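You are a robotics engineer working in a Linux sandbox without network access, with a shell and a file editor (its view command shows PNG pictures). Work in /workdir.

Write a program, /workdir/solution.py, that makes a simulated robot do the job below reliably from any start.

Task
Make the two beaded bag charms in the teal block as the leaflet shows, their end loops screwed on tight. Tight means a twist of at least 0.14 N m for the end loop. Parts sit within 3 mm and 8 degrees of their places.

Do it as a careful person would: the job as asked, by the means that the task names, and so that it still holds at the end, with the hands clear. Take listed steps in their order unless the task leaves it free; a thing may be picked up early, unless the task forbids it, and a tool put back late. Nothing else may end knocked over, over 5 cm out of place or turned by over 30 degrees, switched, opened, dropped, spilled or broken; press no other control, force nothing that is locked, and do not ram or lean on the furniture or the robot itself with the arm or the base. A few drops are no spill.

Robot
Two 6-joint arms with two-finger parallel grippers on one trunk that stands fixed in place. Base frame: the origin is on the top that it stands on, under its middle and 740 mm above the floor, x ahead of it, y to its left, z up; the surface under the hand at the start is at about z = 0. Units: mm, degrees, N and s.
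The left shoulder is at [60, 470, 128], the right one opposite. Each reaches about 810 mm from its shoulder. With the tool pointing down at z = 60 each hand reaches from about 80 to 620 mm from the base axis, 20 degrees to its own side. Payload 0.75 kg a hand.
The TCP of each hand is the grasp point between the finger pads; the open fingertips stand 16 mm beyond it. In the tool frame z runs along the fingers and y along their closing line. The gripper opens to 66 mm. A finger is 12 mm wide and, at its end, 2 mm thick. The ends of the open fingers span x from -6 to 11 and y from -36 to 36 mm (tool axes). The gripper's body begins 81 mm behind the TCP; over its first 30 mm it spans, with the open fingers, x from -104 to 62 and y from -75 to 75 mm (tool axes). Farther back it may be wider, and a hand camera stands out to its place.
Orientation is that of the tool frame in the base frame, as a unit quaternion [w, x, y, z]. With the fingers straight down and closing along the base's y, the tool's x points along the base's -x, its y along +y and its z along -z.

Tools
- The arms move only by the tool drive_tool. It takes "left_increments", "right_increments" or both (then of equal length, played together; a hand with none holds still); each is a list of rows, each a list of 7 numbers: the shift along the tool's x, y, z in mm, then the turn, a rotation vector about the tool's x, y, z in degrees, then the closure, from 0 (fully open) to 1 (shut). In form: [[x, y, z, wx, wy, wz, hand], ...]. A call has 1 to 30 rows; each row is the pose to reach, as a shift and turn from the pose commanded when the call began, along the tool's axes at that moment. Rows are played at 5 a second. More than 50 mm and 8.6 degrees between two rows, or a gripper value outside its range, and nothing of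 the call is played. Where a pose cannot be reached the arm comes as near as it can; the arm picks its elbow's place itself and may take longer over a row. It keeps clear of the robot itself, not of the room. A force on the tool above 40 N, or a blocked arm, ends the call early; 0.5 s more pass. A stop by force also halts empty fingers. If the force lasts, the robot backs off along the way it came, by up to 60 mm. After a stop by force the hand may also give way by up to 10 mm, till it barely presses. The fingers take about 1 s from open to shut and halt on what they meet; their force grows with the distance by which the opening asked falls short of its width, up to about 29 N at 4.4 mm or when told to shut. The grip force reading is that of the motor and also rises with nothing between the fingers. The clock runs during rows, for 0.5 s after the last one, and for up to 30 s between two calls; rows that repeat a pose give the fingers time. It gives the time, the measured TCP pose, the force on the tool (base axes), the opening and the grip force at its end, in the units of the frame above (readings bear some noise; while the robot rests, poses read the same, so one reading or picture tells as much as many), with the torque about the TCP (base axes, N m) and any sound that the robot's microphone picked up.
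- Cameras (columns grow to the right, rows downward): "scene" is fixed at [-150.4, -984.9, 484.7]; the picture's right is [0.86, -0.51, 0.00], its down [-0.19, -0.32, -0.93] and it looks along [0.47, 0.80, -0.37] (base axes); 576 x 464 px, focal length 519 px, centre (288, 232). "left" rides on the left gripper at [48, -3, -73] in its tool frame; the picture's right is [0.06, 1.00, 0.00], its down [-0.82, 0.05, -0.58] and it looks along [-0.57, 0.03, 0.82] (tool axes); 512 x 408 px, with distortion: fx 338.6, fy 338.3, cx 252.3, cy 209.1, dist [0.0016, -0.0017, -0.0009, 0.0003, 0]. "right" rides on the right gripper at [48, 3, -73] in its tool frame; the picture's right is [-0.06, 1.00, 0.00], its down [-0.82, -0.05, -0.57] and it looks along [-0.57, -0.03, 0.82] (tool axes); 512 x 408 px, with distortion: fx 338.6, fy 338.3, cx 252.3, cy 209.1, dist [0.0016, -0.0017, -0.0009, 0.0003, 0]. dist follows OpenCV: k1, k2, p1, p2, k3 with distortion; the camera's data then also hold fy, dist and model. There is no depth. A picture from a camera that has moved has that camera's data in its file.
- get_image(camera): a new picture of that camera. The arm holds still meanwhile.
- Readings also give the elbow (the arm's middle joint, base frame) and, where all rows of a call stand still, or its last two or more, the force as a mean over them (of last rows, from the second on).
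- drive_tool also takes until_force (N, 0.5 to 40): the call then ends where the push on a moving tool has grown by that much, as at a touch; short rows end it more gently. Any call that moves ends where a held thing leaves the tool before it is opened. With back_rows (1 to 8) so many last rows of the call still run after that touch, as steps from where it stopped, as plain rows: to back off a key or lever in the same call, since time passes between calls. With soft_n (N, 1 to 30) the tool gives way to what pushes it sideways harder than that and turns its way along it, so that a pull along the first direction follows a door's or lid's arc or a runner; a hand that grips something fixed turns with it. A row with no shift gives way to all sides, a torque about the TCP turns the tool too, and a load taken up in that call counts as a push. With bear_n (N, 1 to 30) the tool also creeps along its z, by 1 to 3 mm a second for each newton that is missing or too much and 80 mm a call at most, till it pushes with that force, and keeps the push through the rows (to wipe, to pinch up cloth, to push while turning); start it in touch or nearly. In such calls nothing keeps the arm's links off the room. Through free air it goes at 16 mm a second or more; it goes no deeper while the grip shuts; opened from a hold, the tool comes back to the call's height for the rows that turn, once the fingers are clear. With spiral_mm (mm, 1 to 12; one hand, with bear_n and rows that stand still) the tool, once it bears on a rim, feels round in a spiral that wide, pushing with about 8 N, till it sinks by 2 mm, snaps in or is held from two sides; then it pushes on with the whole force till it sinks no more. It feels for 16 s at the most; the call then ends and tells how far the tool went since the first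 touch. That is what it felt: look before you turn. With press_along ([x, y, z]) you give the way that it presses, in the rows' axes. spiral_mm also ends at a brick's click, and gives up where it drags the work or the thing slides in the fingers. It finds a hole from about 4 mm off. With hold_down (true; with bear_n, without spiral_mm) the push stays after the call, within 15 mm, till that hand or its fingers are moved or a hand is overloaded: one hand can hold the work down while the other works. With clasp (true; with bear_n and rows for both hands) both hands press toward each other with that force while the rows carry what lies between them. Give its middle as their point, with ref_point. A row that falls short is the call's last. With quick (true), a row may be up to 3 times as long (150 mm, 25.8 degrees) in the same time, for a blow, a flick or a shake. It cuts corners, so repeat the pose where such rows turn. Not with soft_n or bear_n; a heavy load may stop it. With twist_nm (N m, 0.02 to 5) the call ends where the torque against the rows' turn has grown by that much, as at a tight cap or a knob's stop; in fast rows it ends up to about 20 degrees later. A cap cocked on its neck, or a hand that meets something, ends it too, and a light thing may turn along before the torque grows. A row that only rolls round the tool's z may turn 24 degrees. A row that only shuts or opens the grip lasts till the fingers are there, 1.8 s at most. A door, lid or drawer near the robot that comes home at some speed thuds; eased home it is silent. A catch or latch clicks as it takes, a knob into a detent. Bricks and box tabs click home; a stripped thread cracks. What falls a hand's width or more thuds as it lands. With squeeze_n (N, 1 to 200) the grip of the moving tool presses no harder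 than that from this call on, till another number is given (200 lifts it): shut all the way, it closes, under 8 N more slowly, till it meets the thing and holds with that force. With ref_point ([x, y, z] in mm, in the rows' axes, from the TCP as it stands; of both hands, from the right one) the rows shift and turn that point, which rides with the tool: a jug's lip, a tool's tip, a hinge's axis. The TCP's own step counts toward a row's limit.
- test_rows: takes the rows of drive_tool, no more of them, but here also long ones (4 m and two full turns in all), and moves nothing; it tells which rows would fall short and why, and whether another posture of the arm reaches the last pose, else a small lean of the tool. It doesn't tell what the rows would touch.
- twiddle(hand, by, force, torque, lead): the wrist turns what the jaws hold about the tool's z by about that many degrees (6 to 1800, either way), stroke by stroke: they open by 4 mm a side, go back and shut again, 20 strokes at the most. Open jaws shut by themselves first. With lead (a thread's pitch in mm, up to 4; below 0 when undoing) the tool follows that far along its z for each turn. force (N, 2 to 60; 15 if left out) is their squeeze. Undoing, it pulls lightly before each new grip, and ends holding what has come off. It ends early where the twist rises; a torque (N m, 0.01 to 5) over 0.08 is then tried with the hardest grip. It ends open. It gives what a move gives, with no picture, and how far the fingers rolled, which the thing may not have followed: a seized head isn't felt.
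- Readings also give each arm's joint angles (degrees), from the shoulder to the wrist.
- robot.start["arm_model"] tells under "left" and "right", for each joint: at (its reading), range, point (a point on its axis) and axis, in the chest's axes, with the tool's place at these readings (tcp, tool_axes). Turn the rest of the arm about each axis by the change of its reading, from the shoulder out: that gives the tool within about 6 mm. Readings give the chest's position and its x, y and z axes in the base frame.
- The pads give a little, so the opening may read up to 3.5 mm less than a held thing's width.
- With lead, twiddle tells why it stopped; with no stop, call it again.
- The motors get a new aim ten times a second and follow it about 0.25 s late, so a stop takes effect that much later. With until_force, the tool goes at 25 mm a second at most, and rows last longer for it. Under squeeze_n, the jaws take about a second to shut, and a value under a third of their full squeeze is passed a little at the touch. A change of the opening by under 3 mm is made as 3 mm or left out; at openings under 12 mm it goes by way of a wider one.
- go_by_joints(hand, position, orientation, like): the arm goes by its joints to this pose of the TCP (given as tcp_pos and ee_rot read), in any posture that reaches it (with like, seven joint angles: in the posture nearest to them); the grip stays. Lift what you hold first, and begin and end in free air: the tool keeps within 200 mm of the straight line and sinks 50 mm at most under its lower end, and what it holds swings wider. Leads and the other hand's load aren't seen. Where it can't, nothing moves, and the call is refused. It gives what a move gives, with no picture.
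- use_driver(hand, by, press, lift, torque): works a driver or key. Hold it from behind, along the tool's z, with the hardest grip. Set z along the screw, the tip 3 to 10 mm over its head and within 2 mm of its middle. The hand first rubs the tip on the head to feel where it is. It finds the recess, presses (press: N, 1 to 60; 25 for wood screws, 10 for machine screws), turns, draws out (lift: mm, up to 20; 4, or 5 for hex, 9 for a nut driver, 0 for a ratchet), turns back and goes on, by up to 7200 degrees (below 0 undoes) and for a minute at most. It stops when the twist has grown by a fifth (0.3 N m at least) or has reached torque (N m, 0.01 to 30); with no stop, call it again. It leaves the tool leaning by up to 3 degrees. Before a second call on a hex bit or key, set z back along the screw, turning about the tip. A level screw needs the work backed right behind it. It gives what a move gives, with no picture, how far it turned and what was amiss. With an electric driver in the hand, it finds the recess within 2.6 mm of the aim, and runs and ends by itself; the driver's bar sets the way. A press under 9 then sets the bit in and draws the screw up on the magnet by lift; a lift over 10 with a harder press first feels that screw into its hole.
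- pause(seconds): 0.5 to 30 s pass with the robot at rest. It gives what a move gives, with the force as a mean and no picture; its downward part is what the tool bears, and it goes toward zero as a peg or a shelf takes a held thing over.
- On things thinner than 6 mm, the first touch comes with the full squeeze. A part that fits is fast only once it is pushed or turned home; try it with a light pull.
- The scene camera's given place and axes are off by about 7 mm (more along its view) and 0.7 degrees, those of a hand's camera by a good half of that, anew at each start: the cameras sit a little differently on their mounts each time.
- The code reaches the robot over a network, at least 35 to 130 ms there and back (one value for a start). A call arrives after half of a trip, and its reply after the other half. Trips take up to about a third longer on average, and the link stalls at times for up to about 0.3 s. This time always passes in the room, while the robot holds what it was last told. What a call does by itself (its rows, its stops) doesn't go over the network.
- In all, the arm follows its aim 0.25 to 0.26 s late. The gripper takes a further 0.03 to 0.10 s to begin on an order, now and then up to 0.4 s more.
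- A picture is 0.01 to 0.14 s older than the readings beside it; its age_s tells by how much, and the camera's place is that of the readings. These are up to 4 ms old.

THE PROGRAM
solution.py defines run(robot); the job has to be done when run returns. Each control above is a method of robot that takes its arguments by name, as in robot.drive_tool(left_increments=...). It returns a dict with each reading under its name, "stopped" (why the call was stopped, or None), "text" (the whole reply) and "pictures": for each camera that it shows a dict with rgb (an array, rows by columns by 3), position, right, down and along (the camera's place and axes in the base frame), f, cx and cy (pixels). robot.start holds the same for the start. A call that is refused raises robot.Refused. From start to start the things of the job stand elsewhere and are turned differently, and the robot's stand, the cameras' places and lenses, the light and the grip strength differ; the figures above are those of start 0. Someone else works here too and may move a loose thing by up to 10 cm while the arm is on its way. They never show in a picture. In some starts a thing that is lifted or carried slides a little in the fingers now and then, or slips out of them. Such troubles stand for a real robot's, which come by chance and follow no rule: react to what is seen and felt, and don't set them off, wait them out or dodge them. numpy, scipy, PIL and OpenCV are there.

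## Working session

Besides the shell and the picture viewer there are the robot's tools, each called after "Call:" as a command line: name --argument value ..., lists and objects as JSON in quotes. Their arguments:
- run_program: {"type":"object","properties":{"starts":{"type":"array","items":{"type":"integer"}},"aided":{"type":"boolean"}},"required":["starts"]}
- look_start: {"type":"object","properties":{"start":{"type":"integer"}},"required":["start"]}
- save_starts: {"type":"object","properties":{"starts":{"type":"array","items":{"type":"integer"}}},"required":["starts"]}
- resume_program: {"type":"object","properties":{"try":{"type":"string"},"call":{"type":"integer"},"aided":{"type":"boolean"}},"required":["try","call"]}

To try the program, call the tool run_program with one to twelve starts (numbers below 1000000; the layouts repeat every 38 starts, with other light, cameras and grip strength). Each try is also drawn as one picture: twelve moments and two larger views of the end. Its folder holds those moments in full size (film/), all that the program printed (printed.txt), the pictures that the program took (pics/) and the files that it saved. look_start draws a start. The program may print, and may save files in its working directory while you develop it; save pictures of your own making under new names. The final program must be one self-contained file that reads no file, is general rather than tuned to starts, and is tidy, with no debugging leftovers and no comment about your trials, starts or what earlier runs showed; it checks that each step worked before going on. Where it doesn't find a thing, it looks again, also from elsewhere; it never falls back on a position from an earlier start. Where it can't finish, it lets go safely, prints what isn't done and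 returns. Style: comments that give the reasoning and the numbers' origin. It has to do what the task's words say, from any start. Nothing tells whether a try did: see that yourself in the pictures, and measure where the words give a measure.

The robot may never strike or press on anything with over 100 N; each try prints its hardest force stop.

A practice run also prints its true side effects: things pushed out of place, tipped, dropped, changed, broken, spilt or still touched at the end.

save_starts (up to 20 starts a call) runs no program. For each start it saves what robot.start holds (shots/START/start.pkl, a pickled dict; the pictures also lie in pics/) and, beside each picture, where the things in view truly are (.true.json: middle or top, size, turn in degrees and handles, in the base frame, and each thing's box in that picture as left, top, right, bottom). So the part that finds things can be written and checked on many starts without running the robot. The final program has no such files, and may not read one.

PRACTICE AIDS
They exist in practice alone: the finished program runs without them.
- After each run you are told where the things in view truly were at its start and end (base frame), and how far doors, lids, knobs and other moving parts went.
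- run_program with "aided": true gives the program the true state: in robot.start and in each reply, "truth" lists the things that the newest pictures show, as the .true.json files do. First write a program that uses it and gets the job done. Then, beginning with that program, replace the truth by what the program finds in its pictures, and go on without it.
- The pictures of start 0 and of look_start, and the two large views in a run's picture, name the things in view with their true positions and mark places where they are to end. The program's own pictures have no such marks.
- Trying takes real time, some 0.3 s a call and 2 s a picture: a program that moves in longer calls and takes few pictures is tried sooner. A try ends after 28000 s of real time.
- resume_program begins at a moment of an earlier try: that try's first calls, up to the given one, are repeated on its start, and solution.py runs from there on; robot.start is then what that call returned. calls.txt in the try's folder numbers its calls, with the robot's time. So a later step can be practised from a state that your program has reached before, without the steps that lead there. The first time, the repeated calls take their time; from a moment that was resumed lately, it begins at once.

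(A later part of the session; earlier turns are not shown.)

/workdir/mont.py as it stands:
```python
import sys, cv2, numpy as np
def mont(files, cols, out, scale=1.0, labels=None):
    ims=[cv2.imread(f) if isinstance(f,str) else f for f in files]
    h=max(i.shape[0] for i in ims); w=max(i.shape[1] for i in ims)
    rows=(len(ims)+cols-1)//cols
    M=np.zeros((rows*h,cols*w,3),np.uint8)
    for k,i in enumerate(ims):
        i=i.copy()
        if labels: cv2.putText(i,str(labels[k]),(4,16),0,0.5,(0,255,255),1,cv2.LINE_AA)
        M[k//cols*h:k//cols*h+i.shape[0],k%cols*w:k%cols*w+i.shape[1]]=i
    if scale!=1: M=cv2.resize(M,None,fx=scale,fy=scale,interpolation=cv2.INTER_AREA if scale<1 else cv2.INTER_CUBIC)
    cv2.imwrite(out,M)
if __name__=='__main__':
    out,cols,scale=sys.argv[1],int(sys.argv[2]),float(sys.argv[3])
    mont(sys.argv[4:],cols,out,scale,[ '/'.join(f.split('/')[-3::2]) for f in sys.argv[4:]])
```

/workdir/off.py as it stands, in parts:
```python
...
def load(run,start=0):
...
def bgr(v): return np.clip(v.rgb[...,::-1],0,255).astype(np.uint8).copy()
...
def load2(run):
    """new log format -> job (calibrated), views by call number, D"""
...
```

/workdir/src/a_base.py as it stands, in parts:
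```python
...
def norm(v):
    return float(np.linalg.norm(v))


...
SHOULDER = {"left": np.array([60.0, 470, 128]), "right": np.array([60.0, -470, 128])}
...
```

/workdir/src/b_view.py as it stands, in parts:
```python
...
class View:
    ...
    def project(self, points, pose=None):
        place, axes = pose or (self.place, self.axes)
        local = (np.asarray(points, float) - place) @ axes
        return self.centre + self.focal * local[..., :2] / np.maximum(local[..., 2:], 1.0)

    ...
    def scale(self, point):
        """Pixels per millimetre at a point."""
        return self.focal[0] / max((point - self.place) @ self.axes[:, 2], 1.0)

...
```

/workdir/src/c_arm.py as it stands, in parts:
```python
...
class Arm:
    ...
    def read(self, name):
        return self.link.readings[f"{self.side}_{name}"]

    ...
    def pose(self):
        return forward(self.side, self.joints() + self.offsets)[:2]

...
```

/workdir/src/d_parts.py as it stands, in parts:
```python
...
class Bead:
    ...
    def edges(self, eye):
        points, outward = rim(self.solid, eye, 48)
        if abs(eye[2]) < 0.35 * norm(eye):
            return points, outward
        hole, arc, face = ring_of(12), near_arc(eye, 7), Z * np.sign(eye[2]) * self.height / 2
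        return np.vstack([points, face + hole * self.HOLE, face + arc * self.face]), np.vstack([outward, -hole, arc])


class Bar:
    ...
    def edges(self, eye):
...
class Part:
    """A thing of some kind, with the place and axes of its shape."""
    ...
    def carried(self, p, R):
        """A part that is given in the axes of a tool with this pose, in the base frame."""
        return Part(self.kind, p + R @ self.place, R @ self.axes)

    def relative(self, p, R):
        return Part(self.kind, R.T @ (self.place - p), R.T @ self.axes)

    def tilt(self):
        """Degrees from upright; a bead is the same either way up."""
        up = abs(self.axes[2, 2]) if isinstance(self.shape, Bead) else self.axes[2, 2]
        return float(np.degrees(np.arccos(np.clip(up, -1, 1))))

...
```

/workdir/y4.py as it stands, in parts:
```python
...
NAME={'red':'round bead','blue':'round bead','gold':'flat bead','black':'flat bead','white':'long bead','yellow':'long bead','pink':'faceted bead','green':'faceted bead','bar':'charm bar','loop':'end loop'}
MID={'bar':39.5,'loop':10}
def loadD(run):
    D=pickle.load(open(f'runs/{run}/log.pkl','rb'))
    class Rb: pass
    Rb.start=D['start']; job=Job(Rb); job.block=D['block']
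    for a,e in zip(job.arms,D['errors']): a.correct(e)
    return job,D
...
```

```bash
cd /workdir && ls runs | tail -20 && cat off.py k.py && grep -n -A40 'PUT loop' runs/025_start10/notes.txt | cut -c1-170 | head -90
```

```text
019_start0
020_start0
020_start11
020_start5
021_start0
022_start0
023_start0
024_start0
025_start1
025_start10
025_start11
025_start12
025_start2
025_start3
025_start4
025_start5
025_start6
025_start7
025_start8
025_start9
import glob,pickle,time,json,sys
for f in sorted(glob.glob('/workdir/src/[a-y]*.py')): exec(open(f).read())
np.set_printoptions(precision=2,suppress=True,linewidth=170)
from mont import mont
def load(run,start=0):
    D=pickle.load(open(f'runs/{run}/log.pkl','rb'))
    class Rb: pass
    Rb.start=D.get('start') or pickle.load(open(f'shots/{start}/start.pkl','rb'))
    link=Link(Rb); arms={s:Arm(link,s) for s in('left','right')}
    for a,(o,m) in zip(arms.values(),D['cal']): a.offsets,a.mount=o,m
    V=[]
    for i,(n,k,r) in enumerate(D['log']):
        if 'left_tcp_pos' in r: link.readings=r
        if n=='get_image' and k['camera']!='scene':
            a=arms[k['camera']]; v=View(r['pictures'][a.side],a.joints()); a.locate(v); v.side=a.side; v.arm=a; v.width=a.read('width'); v.mask_fingers(); v.r=link.readings; v.truth=r.get('truth'); v.i=i; v.poses={s:b.pose() for s,b in arms.items()}; V.append(v)
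    return D,arms,V
def bgr(v): return np.clip(v.rgb[...,::-1],0,255).astype(np.uint8).copy()
def ortho(v,o,a,b,ra,rb,k,grid=20,gamma=1):
    g=np.meshgrid(np.arange(*ra,1/k),np.arange(*rb,1/k)); P=o+g[0][...,None]*a+g[1][...,None]*b
    im=(255*(np.clip(sample(v.rgb,v.project(P))[...,::-1],0,255)/255)**gamma).astype(np.uint8).copy()
    for t in range(ra[0],ra[1],grid): x=int((t-ra[0])*k); cv2.line(im,(x,0),(x,12 if grid<10 else 9999),(0,255,0),1); cv2.putText(im,str(t),(x+2,22),0,0.4,(0,0,255))
    for t in range(rb[0],rb[1],grid): y=int((t-rb[0])*k); cv2.line(im,(0,y),(12 if grid<10 else 9999,y),(0,255,0),1); cv2.putText(im,str(t),(14,y+4),0,0.4,(0,0,255))
    return im
def crop(v,part,half=22,size=300,draw=True):
    c=v.project(part.place); k=size/2/(half*v.scale(part.place))
    M=np.array([[k,0,size/2-k*c[0]],[0,k,size/2-k*c[1]]]); im=cv2.warpAffine(bgr(v),M,(size,size),flags=cv2.INTER_CUBIC)
    if draw:
        for u in (v.project(part.place+part.edges(v)[0])-c)*k+size/2: cv2.circle(im,(int(u[0]*4),int(u[1]*4)),5,(0,255,0) if part.kind!='green' else (0,0,255),-1,cv2.LINE_AA,2)
    return im
def loadcal(s):
    D,arms,V=load(f'015_start{s}'); A=list(arms.values()); E,b,T=pickle.load(open('tmp/cal15.pkl','rb'))[s]
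    for a,e in zip(A,E): a.correct(e); a.fingertips=see_fingertips([v for v in V if v.arm is a])
    for v in V: v.arm.locate(v); v.mask_fingers()
    return A,V,b,T
def load2(run):
    """new log format -> job (calibrated), views by call number, D"""
    D=pickle.load(open(f'runs/{run}/log.pkl','rb'))
    class Rb: pass
    Rb.start=D['start']; job=Job(Rb); job.block=D['block']
    for a,e in zip(job.arms,D['errors']): a.correct(e); a.lens.mask_fingers()
    V={}
    for d in D['views']:
        pic=dict(d['picture']); pic['rgb']=cv2.imdecode(pic['rgb'],1)
        a=job.arms[d['side']=='right']; v=View(pic,d['q']); v.arm=a; v.width=d['width']; a.locate(v); v.mask_fingers(); v.truth=d['truth']; v.call=d['call']; V[d['call']]=v
    return job,V,D
def note(*a): print(*a)
def keep(*a): pass
from off import *
run,tag=sys.argv[1:3]; kinds=sys.argv[3].split(',') if len(sys.argv)>3 and sys.argv[3]!='all' else None
half=float(sys.argv[4]) if len(sys.argv)>4 else 20; size=int(sys.argv[5]) if len(sys.argv)>5 else 300
ims=[];L=[]
for r in run.split(','):
  job,V,D=load2(r)
  for t,c,kind,p,A in D['kept']:
    if t in tag.split(',') and (not kinds or kind in kinds):
        part=Part(kind,p,A); v=V[c]
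        if kind=='rod':
            cc=v.project(p+Z*86); k=size/2/(half*v.scale(p+Z*86)); M=np.array([[k,0,size/2-k*cc[0]],[0,k,size/2-k*cc[1]]]); im=cv2.warpAffine(bgr(v),M,(size,size),flags=cv2.INTER_CUBIC)
            for u in (v.project(part.place+part.edges(v)[0])-cc)*k+size/2: cv2.circle(im,(int(u[0]*4),int(u[1]*4)),5,(0,255,0),-1,cv2.LINE_AA,2)
        else: im=crop(v,part,half,size)
        ims.append(im); L.append(f'{c} {t} {kind}')
mont(ims,max(1,1500//size),'tmp/k.png',labels=L); print(len(ims))
176:311 472 == PUT loop left
177-311 472 fetch loop left left [313.4  81.8   8. ] 24 0 6.7 [316.7  78.2  21. ]
178-314 482 again loop [312.8  82.7   8. ] [-0.6  0.9  0. ] 90 51 0.84 0.07
179-317 486 down loop [0.  0.8 0.4]
180-318 488 gripped 15.1 33.2
181-321 491   slid? [ 0.3  0.1 -0.4] [ 0.8 -1.2  0.1] 0.71
182-321 491 held loop [ 3.9  0.  12.4] [ 0.1  0.1 -0.1] [ 0.1  0.  -0.3] 0.65
183-323 494 set down [ 0.5 -0.1  0.2]
184-325 497 fetch loop left left [315.4  74.7   8. ] 63 -40 9.2 [318.5  81.8  17.2]
185-329 502 again loop [312.1  73.9   8.1] [-3.3 -0.8  0.1] 90 53 0.92 0.09
186-332 507 down loop [-0.  -0.1  0.3]
187-333 508 gripped 14.4 32.6
188-339 519   slid? [-0.3  0.7  0.1] [ 0.8 -0.9  2.8] 0.78
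189-339 519 held loop [ 2.4  0.  13. ] [-0.2  0.6  0.1] [ 0.2 -0.   2.1] 0.82
190-341 522 set down [-0.6 -1.3  2.3]
191-343 525 fetch loop left left [314.   72.9   6. ] -77 0 5.3 None
192-347 532 again loop [314.9  74.9   6. ] [ 1.   1.9 -0. ] 10 38 0.73 0.09
193-350 536 down loop [0.1 0.4 0.1]
194-351 538 gripped 14.0 32.8
195-355 544   slid? [ 1.7  0.7 -2.6] [2.5 9.7 1. ] 0.71
196-355 544 held loop [ 3.3  0.  11.6] [ 1.7  0.7 -2.6] [2.5 9.7 1. ] 0.36
197-355 544 rod [-0.  -0.9  0. ] 6.6 0.84
198-358 548 over [-0.6 -0.5  4.4] [-0.1 -0.   3.5]
199-359 550 touch (0, 0) [ 0.4 -0.6 -3.4] [1.5, -4.5, 12.7]
200-361 557 started -135 135 [-7.2  0.7 -4.5] [-2.6, 6.3, 4.6] 0.019264465069540833
201-367 571 stroke [-0.4  0.1  0.3]
202-379 593 twists 0.03/14.0 0.03/14.4 0.03/14.4 0.03/14.0 0.03/14.0 0.02/14.0 0.04/14.4 0.06/14.4 0.04/14.4 0.06/14.4 [-0.5  0.2 -0.4]
203-384 605 stroke [ 0.3 -0.3 -0.4]
204-395 626 twists 0.02/14.0 0.01/14.4 0.05/14.4 0.03/14.0 0.01/14.0 0.02/14.0 0.05/14.0 0.04/14.0 0.02/14.0 [-0.3  0.5 -0.6]
205-401 639 stroke [-0.3  0.3  0.5]
206-412 660 twists 0.05/14.4 -0.00/14.4 0.01/14.4 -0.00/14.0 0.07/14.0 0.02/14.0 0.05/14.0 0.05/14.4 0.05/14.4 [-0.6  0.7  0. ]
207-418 673 stroke [0.1 0.  0.6]
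208-429 694 twists 0.03/14.4 0.01/14.4 0.03/14.4 0.02/14.0 0.02/14.0 0.04/14.0 0.03/14.0 0.04/14.4 0.04/14.4 [ 0.3  0.  -0.1]
209-434 707 stroke [0.1 0.5 1.3]
210-444 724 twists 0.03/14.4 0.04/14.4 0.01/14.4 0.05/14.4 0.07/14.4 0.16/14.4 0.24/14.4 0.22/14.4 [ 0.1 -0.7  0.6]
211-448 728 placed loop [ 0.7 -0.4  0. ] 31 0.1
212:448 728 == PUT loop right
213-448 728 fetch loop right right [  49.8 -205.5    8. ] -144 -40 12.5 [ 107.9 -127.7   17.2]
214-452 742 again loop [  51.  -198.7    8. ] [1.2 6.8 0. ] 90 65 0.91 0.09
215-455 747 down loop [-0.5  0.1  0.6]
216-456 748 gripped 15.1 32.8
217-460 757   slid? [-0.  -0.2 -1.2] [-0.3 -0.5  1. ] 0.75
218-460 757 held loop [ 3.4  0.  13.6] [-0.4 -0.2 -0.2] [-0.   0.1  0.6] 0.66
219-462 760 set down [0.1 0.4 2.5]
220-464 763 fetch loop right right [ 115.7 -124.4    6. ] 137 0 6.6 None
221-468 771 again loop [ 113.5 -126.6    6. ] [-2.2 -2.3  0. ] 0 41 0.77 0.11
222-471 776 down loop [-0.7  0.6  1.1]
223-472 777 gripped 14.0 33.6
224-476 782   slid? [ 1.2 -0.1 -3.6] [ 1.  -1.3 -0.1] 0.74
225-476 782 held loop [ 4.4  0.  11.9] [ 1.2 -0.1 -3.6] [ 1.  -1.3 -0.1] 0.57
226-476 782 rod [ 1.1 -0.9  0. ] 10.6 0.82
227-478 785 over [ 0.4 -0.2  4.1] [ 0.4 -0.2  4.1]
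228-479 787 touch (0, 0) [ 0.6  1.7 -2.7] [0.8, 2.3, 14.3]
229-483 791   slid? [-0.2  0.1  0.3] [-0.5 -0.2  0.2] 0.72
230-483 791 held loop [ 5.6 -0.1  8.3] [-0.1 -0.   0. ] [-0.2 -0.2  0.1] 0.74
231-483 791 rod [-2.  -2.7 -0. ] -11.0 0.27
232-489 798 over [0.9 1.6 7.6] [ 0.5 -0.   7.7]
233-490 800 touch (1.3, 0) [0.6 2.7 4.8] [0.3, 0.4, 20.8]
234-494 804   slid? [-0.6 -0.  -0.5] [ 0.4 -7.   0.6] 0.55
235-494 804 held loop [ 5.5 -0.1  8.4] [-0.7 -0.3 -0.1] [-0.1 -0.1 -0.1] 0.55
236-494 804 rod [-3.5  1.9 -0. ] -7.3 0.21
237-499 810 over [-0.4  0.9  3.8] [0.1 0.1 3.9]
238-500 812 touch (-1.3, 0) [ 0.3  1.1 -7.3] [-0.4, 0.8, 2.1]
239-502 820 started -135 135 [ 4.  -5.4 -9.9] [-0.5, 1.3, 0.4] 0.0483573864986621
240-507 832 stroke [-0.3  0.1 -0.5]
241-508 834 TROUBLE the end loop is not on its rod
242-518 852 found loop [142.8 -79.5   8. ] 90 29 2
243-518 852 fetch loop right left [142.8 -79.5   8. ] -24 25 11.9 [ 113.7 -123.2   21.3]
244-522 866 again loop [153.9 -81.8   8. ] [11.1 -2.3 -0. ] 90 28 0.54 0.12
245-525 870 down loop [1.4 1.  0.3]
246-526 872 gripped 14.0 33.1
247-529 875   slid? [0.1 0.2 2. ] [-0.5 11.4  4.3] 0.36
248-529 875 held loop [ 5.1  0.  12.7] [0.1 0.2 2. ] [-0.5 11.4  4.3] 0.22
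249-531 878 set down [ 0.6  0.7 -3. ]
250-533 881 fetch loop right right [ 114.7 -123.1    8. ] 122 0 6.4 [ 111.6 -126.3   21. ]
251-537 894 again loop [ 107. -111.    8.] [-7.7 12.2 -0. ] 91 47 0.87 0.1
252-537 894 fetch loop right right [ 107. -111.    8.] -55 -40 9.5 [ 107.7 -127.8   17. ]
```

```bash
cd /workdir && cat > k2.py <<'EOF'
from off import *
# upright held loops
ims=[];L=[]
for s in (2,5,6,8,9,10,11,12):
  job,V,D=load2(f'025_start{s}')
  for t,c,kind,p,A in D['kept']:
    if t=='held' and kind=='loop':
        part=Part(kind,p,A); v=V[c]; rel=part.relative(*v.tool)
        if rel.axes[2,2]<-0.9 and len(ims)<15:
            q=Part(kind,p+A[:,2]*7,A); cc=v.project(q.place); half=20; size=300; k=size/2/(half*v.scale(q.place)); M=np.array([[k,0,size/2-k*cc[0]],[0,k,size/2-k*cc[1]]]); im=cv2.warpAffine(bgr(v),M,(size,size),flags=cv2.INTER_CUBIC)
            for u in (v.project(part.place+part.edges(v)[0])-cc)*k+size/2: cv2.circle(im,(int(u[0]*4),int(u[1]*4)),4,(0,255,0),-1,cv2.LINE_AA,2)
            ims.append(im); L.append(f'{s} {c}')
mont(ims,5,'tmp/k.png',labels=L); print(len(ims))
EOF
python3 k2.py
```

```text
15
```

View /workdir/tmp/k.png

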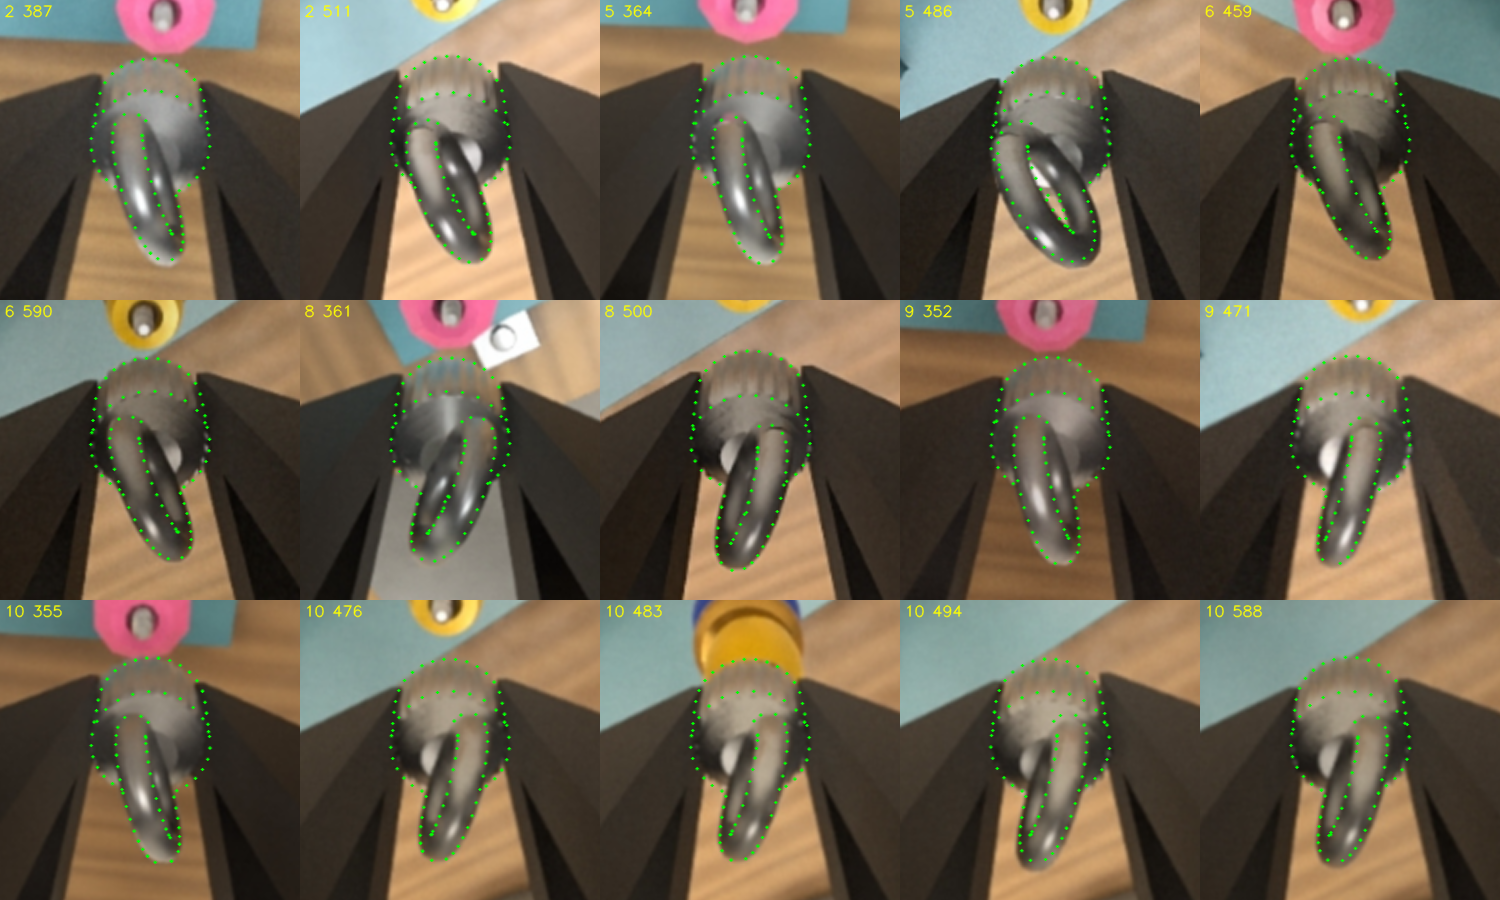

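```bash
cd /workdir && cat y4.py; ls runs/025_start1 runs/025_start6; python3 - <<'EOF'
import pickle
D=pickle.load(open('runs/025_start6/log.pkl','rb'))
c,n,r,aims,held=D['trace'][100]
print(c,n,r.keys()); print(r['truth'][:3] if 'truth' in r else None)
EOF
```

```text
from off import *
NAME={'red':'round bead','blue':'round bead','gold':'flat bead','black':'flat bead','white':'long bead','yellow':'long bead','pink':'faceted bead','green':'faceted bead','bar':'charm bar','loop':'end loop'}
MID={'bar':39.5,'loop':10}
def loadD(run):
    D=pickle.load(open(f'runs/{run}/log.pkl','rb'))
    class Rb: pass
    Rb.start=D['start']; job=Job(Rb); job.block=D['block']
    for a,e in zip(job.arms,D['errors']): a.correct(e)
    return job,D
if __name__=='__main__':
  for run in sys.argv[1:]:
    job,D=loadD(run); print('==',run); last=[None,None]
    for c,n,r,aims,helds in D['trace']:
        job.link.readings=r
        for i,(arm,h) in enumerate(zip(job.arms,helds)):
            if h is None: last[i]=None; continue
            p,R=arm.pose(); part=Part(*h).carried(p,R); mid=part.place+part.axes[:,2]*MID.get(h[0],0)
            T=[t for t in r.get('truth',[]) if t['name']==NAME[h[0]]]
            if not T: continue
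            t=min(T,key=lambda t:norm(np.array(t['centre'])-mid)); rel=R.T@(np.array(t['centre'])-p); 
            if norm(np.array(t['centre'])-mid)>30 and arm.read('width')>3: continue
            dt=t['tilt']-np.degrees(np.arccos(np.clip(part.axes[2,2],-1,1)))
            now=np.r_[rel,dt]
            if last[i] is not None and (norm((now-last[i][0])[:3])>3.0 or abs(now[3]-last[i][0][3])>3.5):
                print(c,h[0],'jump',(now-last[i][0]).round(1),'since call',last[i][1],'width',arm.read('width'),'tcp',p.round(0),'truth',t['centre'],t['tilt'])
            last[i]=now,c
runs/025_start1:
notes.txt
pics
printed.txt
solution.py

runs/025_start6:
calls.txt
film
film.png
log.pkl
notes.txt
pics
printed.txt
solution.py
136 drive_tool dict_keys(['stopped', 't', 'left_tcp_pos', 'left_ee_rot', 'left_contact_force', 'left_mean force', 'left_torque', 'left_width', 'left_gripper_force', 'left_joint angles', 'left_elbow', 'right_tcp_pos', 'right_ee_rot', 'right_contact_force', 'right_mean force', 'right_torque', 'right_width', 'right_gripper_force', 'right_joint angles', 'right_elbow', "right joints allow a turn about the tool's z of", 'chest position', 'chest axes', 'truth'])
[{'name': 'charm bar', 'centre': [260.0, -48.0, 63.0], 'size': [20.0, 20.0, 99.0], 'yaw': -90.0, 'tilt': 0, 'foot_top_z': [14.0, 113.0]}, {'name': 'round bead', 'centre': [112.0, 121.0, 9.0], 'size': [22.0, 22.0, 18.0], 'yaw': 72.0, 'tilt': 0, 'foot_top_z': [0.0, 18.0]}, {'name': 'flat bead', 'centre': [288.0, -385.0, 5.0], 'size': [21.0, 21.0, 9.0], 'yaw': -93.0, 'tilt': 0, 'foot_top_z': [0.0, 9.0]}]
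```

```bash
cd /workdir && cat > y5.py <<'EOF'
from y4 import *
for s in (2,5,6,8,9,10,11,12):
    job,D=loadD(f'025_start{s}'); out=[]; cur=[None,None]
    for c,n,r,aims,helds in D['trace']:
        job.link.readings=r
        for i,(arm,h) in enumerate(zip(job.arms,helds)):
            if h is None:
                if cur[i] and cur[i]['z']: out.append(cur[i])
                cur[i]=None; continue
            if cur[i] is None: cur[i]=dict(h=h,z=[],t=[],c=c)
            p,R=arm.pose(); part=Part(*cur[i]['h']).carried(p,R); mid=part.place+part.axes[:,2]*MID.get(h[0],0)
            T=[t for t in r.get('truth',[]) if t['name']==NAME[h[0]]]
            if not T: continue
            t=min(T,key=lambda t:norm(np.array(t['centre'])-mid))
            if norm(np.array(t['centre'])-mid)>25: continue
            cur[i]['z'].append(t['centre'][2]-mid[2]); cur[i]['t'].append(t['tilt']-np.degrees(np.arccos(np.clip(part.axes[2,2],-1,1))))
    print(s,' | '.join('%s%d z%.0f..%.0f t%.0f..%.0f'%(o['h'][0][:3],o['c'],min(o['z']),max(o['z']),min(o['t']),max(o['t'])) for o in out if np.ptp(o['z'])>2.6 or np.ptp(o['t'])>3.5 or abs(np.mean(o['z']))>2),len(out))
EOF
python3 y5.py
```

```text
2  17
5  19
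6 gol203 z-3..-0 t-1..5 24
8 loo497 z-1..0 t-3..1 20
9 loo314 z0..4 t1..9 19
10 loo473 z0..4 t-1..1 | loo547 z-3..-1 t-1..27 | loo566 z-2..-1 t5..13 23
11 gol129 z-0..2 t-1..1 19
12 loo441 z-0..3 t1..2 18
```

```bash
cd /workdir && cat > y6.py <<'EOF'
from y4 import *
run,lo,hi=sys.argv[1],int(sys.argv[2]),int(sys.argv[3])
job,D=loadD(run); cur=[None,None]
for c,n,r,aims,helds in D['trace']:
    job.link.readings=r
    for i,(arm,h) in enumerate(zip(job.arms,helds)):
        if h is None: cur[i]=None; continue
        if cur[i] is None: cur[i]=h
        if not lo<=c<=hi: continue
        p,R=arm.pose(); part=Part(*cur[i]).carried(p,R); mid=part.place+part.axes[:,2]*MID.get(h[0],0)
        T=[t for t in r.get('truth',[]) if t['name']==NAME[h[0]]]
        B=[t for t in r.get('truth',[]) if t['name']=='charm bar' and norm((np.array(t['centre'])-p)[:2])<20]
        if not T: continue
        t=min(T,key=lambda t:norm(np.array(t['centre'])-mid))
        print(c,h[0],p.round(1),(t['centre']-mid).round(1),t['tilt'],round(part.tilt()),'w',arm.read('width'),[(b['centre'],b['tilt']) for b in B])
EOF
python3 y6.py 025_start10 473 500; python3 y6.py 025_start12 441 447;python3 y6.py 025_start6 203 211
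```

```text
473 loop [ 111.3 -123.9   51.8] [-8.3 -0.9  0.1] 1 0 w 14.0 []
474 loop [ 112.9 -123.   110.3] [-8.9 -0.8  0.6] 1 0 w 14.0 []
475 loop [213.7 -80.6 169.2] [-9.4  0.8  0.7] 0 0 w 14.0 [([210.0, -82.0, 63.0], 0)]
477 loop [214.4 -78.6 140.6] [-9.2 -0.2  0.3] 0 0 w 14.0 [([210.0, -82.0, 63.0], 0)]
478 loop [215.  -79.9 131.4] [-9.8  0.1  0.5] 1 0 w 14.0 [([210.0, -82.0, 63.0], 0)]
479 loop [215.6 -78.3 124.6] [-9.4  0.4  1.3] 0 1 w 14.0 [([211.0, -81.0, 63.0], 0)]
480 loop [215.1 -80.7 137.2] [-9.9 -0.1  0.7] 0 1 w 14.0 [([209.0, -83.0, 76.0], 0)]
481 loop [215.1 -81.  168.6] [-9.8  1.2  1.3] 1 1 w 14.0 [([209.0, -83.0, 107.0], 1)]
482 loop [213.3 -79.7 164.4] [-10.1   0.9   0.5] 0 0 w 14.0 [([208.0, -82.0, 103.0], 0)]
484 loop [212.5 -76.3 139.6] [-9.2  0.5  0.3] 0 0 w 14.0 [([207.0, -78.0, 78.0], 0)]
485 loop [212.7 -74.5 134.9] [-9.5  0.7  1. ] 1 0 w 14.4 [([207.0, -77.0, 73.0], 1)]
486 loop [211.  -76.9 134.7] [-9.7  0.1  1.2] 1 0 w 14.0 [([205.0, -80.0, 73.0], 1)]
487 loop [211.4 -76.6 134.9] [-9.1  0.8  1. ] 1 0 w 14.0 [([206.0, -80.0, 74.0], 1)]
488 loop [212.3 -76.2 135. ] [-9.1  0.4  0.9] 0 0 w 14.0 [([207.0, -79.0, 74.0], 0)]
489 loop [212.4 -76.1 135.1] [-9.2  0.3  0.8] 0 0 w 14.0 [([207.0, -79.0, 74.0], 0)]
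490 loop [212.9 -73.5 132.2] [-8.7  0.6  3.7] 1 2 w 14.4 [([208.0, -77.0, 73.0], 1)]
491 loop [211.9 -76.5 137.6] [-9.7  0.7  3.3] 1 0 w 14.0 [([206.0, -80.0, 79.0], 1)]
492 loop [212.3 -76.1 168.8] [-9.1  1.3  4.1] 2 1 w 14.0 []
493 loop [213.3 -78.9 164.9] [-9.1  1.1  4. ] 1 0 w 14.0 []
495 loop [211.5 -81.  139.6] [-9.3  0.2  3.3] 1 0 w 14.0 []
496 loop [210.6 -80.4 131. ] [-9.4  0.6  3.9] 1 0 w 14.0 []
497 loop [211.3 -80.9 130.8] [-9.1  0.1  4.1] 1 0 w 14.0 []
498 loop [210.6 -81.  130.9] [-9.4  0.2  4. ] 1 0 w 14.0 []
499 loop [211.1 -81.2 131.1] [-8.9  0.4  3.8] 1 0 w 14.0 []
500 loop [211.4 -80.1 119.9] [-9.2  0.3  4. ] 1 0 w 14.0 []
441 loop [ 181.2 -136.4   52.5] [ 2.7  4.7 -0.2] 91 90 w 15.1 []
442 loop [ 180.6 -137.1  169.4] [ 2.3  4.4 -0.1] 91 90 w 15.1 []
443 loop [334.9 -78.7 168.1] [4.2 0.1 2.5] 11 10 w 15.1 []
444 loop [347.6 -65.  168.7] [5.  0.6 2.7] 2 0 w 15.1 []
445 loop [346.6 -65.6  46.7] [3.9 0.2 2.6] 2 0 w 15.1 []
447 loop [345.4 -65.   19.6] [4.2 0.6 2.7] 1 0 w 15.1 []
203 gold [ 135.  -302.5   50.7] [-5.6 -1.  -0.5] 1 0 w 18.2 []
204 gold [ 135.8 -302.7  170.1] [-5.4 -0.9 -2.8] 4 0 w 18.2 []
205 gold [203.2  46.2 111.2] [-4.6 -0.1 -1.7] 12 13 w 18.2 []
206 gold [205.3  77.2  49. ] [-4.  -0.3 -1.8] 5 0 w 18.2 []
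208 gold [205.4  77.3  22.8] [-4.1  0.4 -1.6] 5 0 w 18.2 []
209 gold [205.5  77.   17.7] [-4.2 -0.2 -1.5] 5 0 w 18.2 []
```

```bash
cd /workdir && grep -h -B3 -A3 'TROUBLE' runs/025_start9/notes.txt | cut -c1-150; grep -n 'TROUBLE' runs/025_start*/notes.txt | cut -c1-200; grep -h 'touch' runs/025_start*/notes.txt | cut -c1-80 | head -30; grep -h ' entry' runs/025_start*/notes.txt | awk '{print $4,$5}' | sort | uniq -c
```

```text
309 468 again loop [203.5 152.    8. ] [ 0.8 -3.7  0. ] 90 59 0.96 0.05
312 471 down loop [-1.2  1.  -0.3]
313 473 gripped 15.1 32.9
316 477 TROUBLE stopped in row 10 (left hand): the force on the tool passed its limit at 43 N (the readings are from after the stop); the commanded po
320 486   slid? [-0.8  0.3 -1.8] [ -0.1 -12.4  -1.8] 0.63
320 486 held loop [ 4.2  0.  12.8] [-0.7  0.3 -0.1] [ 0.  -0.2 -1.6] 0.56
322 492 set down [ 0.  -0.3 -0.7]
runs/025_start1/notes.txt:88:149 246 TROUBLE the black is not in the fingers as it should be
runs/025_start10/notes.txt:241:508 834 TROUBLE the end loop is not on its rod
runs/025_start10/notes.txt:256:549 915 TROUBLE stopped in row 10 (right hand): the force on the tool passed its limit at 50 N (the readings are from after the stop); the commanded pose is now the meas
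runs/025_start10/notes.txt:278:602 1009 TROUBLE the end loop is not on its rod
runs/025_start4/notes.txt:109:191 295 TROUBLE the blue is not in the fingers as it should be
runs/025_start6/notes.txt:23:55 119 TROUBLE the bar slipped out
runs/025_start8/notes.txt:53:105 186 TROUBLE the fingers met something at the red
runs/025_start9/notes.txt:181:316 477 TROUBLE stopped in row 10 (left hand): the force on the tool passed its limit at 43 N (the readings are from after the stop); the commanded pose is now the measur
359 550 touch (0, 0) [ 0.4 -0.6 -3.4] [1.5, -4.5, 12.7]
479 787 touch (0, 0) [ 0.6  1.7 -2.7] [0.8, 2.3, 14.3]
490 800 touch (1.3, 0) [0.6 2.7 4.8] [0.3, 0.4, 20.8]
500 812 touch (-1.3, 0) [ 0.3  1.1 -7.3] [-0.4, 0.8, 2.1]
595 988 touch (0, 0) [-0.   0.5 -7. ] [0.0, 1.6, 2.4]
350 507 touch (0, 0) [-0.1  0.8 -5.7] [0.2, -1.6, 7.8]
489 769 touch (0, 0) [ 0.7  1.  -6.1] [0.6, -2.4, 8.9]
343 495 touch (0, 0) [ 1.  -0.6 -5.2] [0.6, -0.8, 12.2]
470 735 touch (0, 0) [-0.2  0.2 -5.7] [1.3, 2.6, 6.4]
391 567 touch (0, 0) [ 0.4 -0.1 -5.8] [4.8, -10.0, 7.5]
516 807 touch (0, 0) [ 0.6  0.5 -5.2] [0.2, 1.3, 8.7]
368 572 touch (0, 0) [ 0.4 -0.4 -4.8] [2.3, -2.3, 10.0]
490 812 touch (0, 0) [ 0.   0.2 -6.4] [6.4, 9.7, 6.5]
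464 759 touch (0, 0) [-0.1 -0.8 -5.1] [-1.0, -2.1, 6.4]
594 1011 touch (0, 0) [ 0.9  0.9 -5.3] [0.6, 2.4, 10.6]
367 539 touch (0, 0) [-0.2 -0.4 -5.4] [2.4, -4.6, 5.0]
503 794 touch (0, 0) [ 0.5  0.6 -6.4] [2.1, 4.6, 11.5]
356 544 touch (0, 0) [-0.2 -0.2 -4.7] [1.2, -2.1, 9.5]
478 781 touch (0, 0) [ 0.3  1.5 -5.7] [0.7, 1.3, 10.1]
      2 (-1.3, 0)
      1 (0, -1.3)
    117 (0, 0)
      2 (0, 1.3)
      5 (1.3, 0)
```

```bash
cd /workdir && grep -h -B5 -A1 ' entry (1.3' runs/025_start*/notes.txt | cut -c1-120 | head -60; grep -h ' entry' runs/025_start*/notes.txt | sed 's/.*\[//;s/\]//' | awk '{print int($3*2+0.5*($3>0?1:-1))/2}' | sort -n | uniq -c | tr '\n' ';'; grep -h -A12 'PUT loop left' runs/025_start9/notes.txt | cut -c1-140|head -3
```

```text
130 223 entry (0, 0) [ 0.3  0.7 -2.1]
134 226   slid? [ 0.1 -0.  -0.1] [-0.1 -0.1 -0.4] 0.78
134 226 held gold [ 3.1  0.1 14.6] [-0. -0.  0.] [-0.  -0.  -0.1] 0.81
134 226 rod [2.  0.1 0. ] 9.7 1.0
137 230 over [-0.8  0.5  4.5] [-0.3 -0.1  4.3]
138 231 entry (1.3, 0) [ 0.2  0.5 -3.3]
139 233 bottom [-0.1  0.8  0.5]
--
200 310 entry (0, 0) [ 0.  -0.1 -2.9]
204 313   slid? [-0.1 -0.   0.1] [-0.2  0.5 -0.1] 0.89
204 313 held white [ 3.5  0.  10.2] [-0. -0.  0.] [-0.1  0.2  0. ] 0.91
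204 313 rod [-0.2  0.1  0. ] 7.8 0.93
208 316 over [-0.5  0.4  3.7] [-0.2 -0.3  3.7]
209 318 entry (1.3, 0) [ 0.  -0.  -2.2]
213 321   slid? [-0.1  0.   0.4] [-0.   0.3 -0.2] 0.8
--
267 395 entry (0, 0) [ 0.2 -0.4 -1.4]
271 398   slid? [-0.3  0.   0.8] [-0.3  0.3 -0.4] 0.83
271 398 held black [ 3.2 -0.1 13.6] [-0.1 -0.   0.2] [-0.   0.2 -0.1] 0.84
271 398 rod [-0.2 -0.1  0. ] 7.2 0.86
276 403 over [-0.6  0.2  6.5] [0.3 0.1 3.9]
277 404 entry (1.3, 0) [-0.5  0.  -2.9]
281 407   slid? [-0.2 -0.   0.5] [-0.2  0.3  0.6] 0.83
--
246 376 entry (0, 0) [ 0.2 -0.7 -3. ]
250 379   slid? [-0.   0.   0.1] [0.1 1.  0.5] 0.86
250 379 held black [ 4.3 -0.1 12.6] [-0.   0.   0.1] [0.  0.3 0.1] 0.84
250 379 rod [1.2 0.1 0. ] 8.2 0.93
252 381 over [0.3 0.1 3.4] [0.3 0.1 3.4]
253 382 entry (1.3, 0) [ 0.1 -0.  -4.9]
254 384 bottom [ 0.1 -0.  -0.4]
--
225 353 entry (0, 0) [ 0.4  0.1 -2.8]
229 355   slid? [-0.1  0.   0.2] [-0.   0.9 -0.1] 0.86
229 355 held blue [ 2.7 -0.  10.6] [ 0. -0.  0.] [ 0.   0.3 -0. ] 0.88
229 355 rod [ 0.9 -0.   0. ] 7.6 0.89
231 358 over [-0.  -0.4  4.9] [-0.  -0.4  4.9]
232 360 entry (1.3, 0) [ 0.   0.1 -4.4]
233 361 bottom [ 0.  -0.6  0.2]
      1 -9.5;      3 -8;      3 -7.5;      3 -7;     10 -6.5;     21 -6;     24 -5.5;     26 -5;     15 -4.5;      5 -4;      5 -3.5;      5 -3;      3 -2;      3 -1.5;305 456 == PUT loop left
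305 456 fetch loop left left [202.6 155.7   8. ] 156 -40 10.3 [318.3 106.9  17.2]
309 468 again loop [203.5 152.    8. ] [ 0.8 -3.7  0. ] 90 59 0.96 0.05
```

```bash
cd /workdir && grep -n ' entry (1.3' runs/025_start*/notes.txt | cut -c1-100; cat > y7.py <<'EOF'
from y4 import *
import re
for s in (2,5,6,8,9,10,11,12):
    job,D=loadD(f'025_start{s}'); N=open(f'runs/025_start{s}/notes.txt').read().split('\n')
    T={c:(r,aims,helds) for c,n,r,aims,helds in D['trace']}
    for l in N:
        if ' entry' in l:
            c=int(l.split()[0]); z=float(l.split('[')[1].strip(']').split()[-1])
            if z>-3.6 or z<-7.4:
                r,aims,helds=T[c]; i=0 if helds[0] else 1; arm=job.arms[i]; job.link.readings=r; p,R=arm.pose()
                t=min([t for t in r['truth'] if t['name']==NAME[helds[i][0]]],key=lambda t:norm(np.array(t['centre'])-p))
                b=min([t for t in r['truth'] if t['name']=='charm bar'],key=lambda t:norm(np.array(t['centre'])-p))
                print(s,l,'foot',t['foot_top_z'][0],np.array(t['centre'][:2])-b['centre'][:2],'F',arm.read('contact_force'),'reach %.0f'%norm((p-SHOULDER[arm.side])[:2]))
EOF
python3 y7.py
```

```text
runs/025_start1/notes.txt:80:138 231 entry (1.3, 0) [ 0.2  0.5 -3.3]
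runs/025_start2/notes.txt:115:209 318 entry (1.3, 0) [ 0.  -0.  -2.2]
runs/025_start2/notes.txt:159:277 404 entry (1.3, 0) [-0.5  0.  -2.9]
runs/025_start4/notes.txt:146:253 382 entry (1.3, 0) [ 0.1 -0.  -4.9]
runs/025_start5/notes.txt:130:232 360 entry (1.3, 0) [ 0.   0.1 -4.4]
2 119 208 entry (0, 0) [ 0.  -0.2 -3.1] foot 110.0 [ 0. -1.] F [4.6, 10.4, 2.6] reach 537
2 200 310 entry (0, 0) [ 0.  -0.1 -2.9] foot 110.0 [1. 0.] F [4.9, -9.2, 2.8] reach 535
2 209 318 entry (1.3, 0) [ 0.  -0.  -2.2] foot 111.0 [ 1. -1.] F [5.5, -10.8, 2.7] reach 537
2 216 325 entry (-1.3, 0) [ 0.2 -0.7 -1.6] foot 112.0 [0. 0.] F [5.2, -10.1, 1.5] reach 535
2 223 332 entry (0, 1.3) [ 0.1 -0.3 -2.2] foot 111.0 [-1.  0.] F [5.3, -9.9, 1.9] reach 535
2 267 395 entry (0, 0) [ 0.2 -0.4 -1.4] foot 112.0 [0. 0.] F [5.2, -9.7, 2.7] reach 535
2 277 404 entry (1.3, 0) [-0.5  0.  -2.9] foot 111.0 [ 1. -1.] F [5.6, -10.4, 2.8] reach 536
2 285 412 entry (-1.3, 0) [ 0.2 -0.3 -1.3] foot 113.0 [0. 1.] F [3.1, -7.0, 1.6] reach 534
5 225 353 entry (0, 0) [ 0.4  0.1 -2.8] foot 109.0 [ 0. -1.] F [8.2, 11.6, 1.5] reach 535
8 252 381 entry (0, 0) [ 0.1  0.6 -3.3] foot 110.0 [1. 0.] F [4.7, 9.0, 2.3] reach 535
11 116 198 entry (0, 0) [-0.2 -1.3 -9.4] foot 104.0 [ 0. -1.] F [2.2, 5.8, 0.7] reach 530
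11 270 397 entry (0, 0) [ 0.2 -1.4 -8. ] foot 104.0 [ 0. -2.] F [2.8, 6.8, 1.2] reach 527
12 181 285 entry (0, 0) [-0.4  0.9 -8.2] foot 105.0 [-1.  1.] F [-1.8, 4.5, -0.3] reach 494
```

```bash
cd /workdir && cat > y7.py <<'EOF'
from y4 import *
import re
for tag in (' entry',' down ',' bottom',' set down',' seated',' corner',' touch'):
  rows=[]
  for s in (2,5,6,8,9,10,11,12):
    job,D=loadD(f'025_start{s}'); N=open(f'runs/025_start{s}/notes.txt').read().split('\n')
    T={c:(r,aims,helds) for c,n,r,aims,helds in D['trace']}
    for l in N:
        if tag in l and (tag!=' down ' or 'set' not in l):
            c=int(l.split()[0]); z=float(l.split('[')[1].split(']')[0].split()[-1])
            r=T[c][0]; b=T[c-1][0] if c-1 in T else T[c-2][0]
            side=max(('left','right'),key=lambda s:norm(np.array(r[s+'_tcp_pos'])-b[s+'_tcp_pos']))
            rows.append((z,r[side+'_contact_force'][2],b[side+'_contact_force'][2],norm((np.array(r[side+'_tcp_pos'])-SHOULDER[side])[:2])))
  rows=np.array(rows); print(tag,len(rows),'z',np.percentile(rows[:,0],[0,10,50,90,100]).round(1),'F',np.percentile(rows[:,1],[0,10,50,90,100]).round(1),'dF',np.percentile(rows[:,1]-rows[:,2],[0,10,50,90,100]).round(1))
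  if tag in(' entry',' down '):
    for lo,hi in((0,300),(300,400),(400,480),(480,560),(560,700)):
        m=(rows[:,3]>=lo)&(rows[:,3]<hi)
        if m.any(): print('   ',lo,m.sum(),'z',np.percentile(rows[m,0],[0,50,100]).round(1),'F',np.percentile(rows[m,1],[0,50,100]).round(1))
EOF
python3 y7.py
```

```text
 entry 88 z [-9.4 -6.4 -5.2 -3.2 -1.3] F [-1.   1.2  2.4  3.2  4. ] dF [-2.  -0.3  2.2  5.   6.5]
    300 5 z [-5.5 -4.9 -4.1] F [2.2 2.6 3.2]
    400 38 z [-6.3 -5.5 -4.3] F [1.7 2.5 4. ]
    480 45 z [-9.4 -5.1 -1.3] F [-1.   1.9  3.6]
 down  161 z [-3.  -0.8  0.   0.9  4.1] F [-0.4  1.5  2.7  5.2  9.8] dF [-2.5 -0.9  0.3  2.9  7.8]
    0 25 z [-1.7  0.4  0.7] F [0.7 3.  7.5]
    300 40 z [-1.2  0.   1.3] F [1.6 2.8 8.3]
    400 38 z [-1.5  0.1  1.8] F [1.1 2.8 8.6]
    480 38 z [-3.  -0.1  1.2] F [0.8 2.4 9.8]
    560 20 z [-1.7  0.1  4.1] F [-0.4  2.   5.4]
 bottom 80 z [-1.3 -0.5  0.2  1.   1.6] F [0.9 2.  2.8 3.8 9.6] dF [-2.3 -0.7  0.4  2.1  8.2]
 set down 46 z [-3.  -0.8  0.2  2.4  5.2] F [ 0.7  2.5  6.   9.6 13.7] dF [-2.8  0.1  3.6  7.2 11.7]
 seated 16 z [-0.3 -0.   0.3  1.   1.9] F [-0.4  0.4  3.6  6.6  7.9] dF [ 0.3  2.2  5.4  7.6 10.1]
 corner 16 z [-5.2 -4.6 -3.5 -2.8 -2.4] F [2.1 2.6 3.6 4.9 6.5] dF [0.8 1.4 4.4 6.9 7.7]
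 touch 19 z [-7.3 -6.5 -5.4 -3.3  4.8] F [ 2.1  4.5  8.9 13.  20.8] dF [ 3.6  5.7  9.1 12.4 21.9]
```

```bash
cd /workdir && cat > k2.py <<'EOF'
from off import *
ims=[];L=[]
for s in (10,2,5,6):
  job,V,D=load2(f'025_start{s}')
  for t,c,kind,p,A in D['kept']:
    if t=='hover' and kind=='loop' and len(ims)<20:
        part=Part(kind,p,A); v=V[c]; rel=part.relative(*v.tool)
        q=Part(kind,p+A[:,2]*9,A); cc=v.project(q.place); half=24; size=300; k=size/2/(half*v.scale(q.place)); M=np.array([[k,0,size/2-k*cc[0]],[0,k,size/2-k*cc[1]]]); im=cv2.warpAffine(bgr(v),M,(size,size),flags=cv2.INTER_CUBIC)
        for u in (v.project(part.place+part.edges(v)[0])-cc)*k+size/2: cv2.circle(im,(int(u[0]*4),int(u[1]*4)),4,(0,255,0),-1,cv2.LINE_AA,2)
        ims.append(im); L.append(f'{s} {c}')
mont(ims,5,'tmp/k.png',labels=L); print(len(ims))
EOF
python3 k2.py
```

```text
20
```

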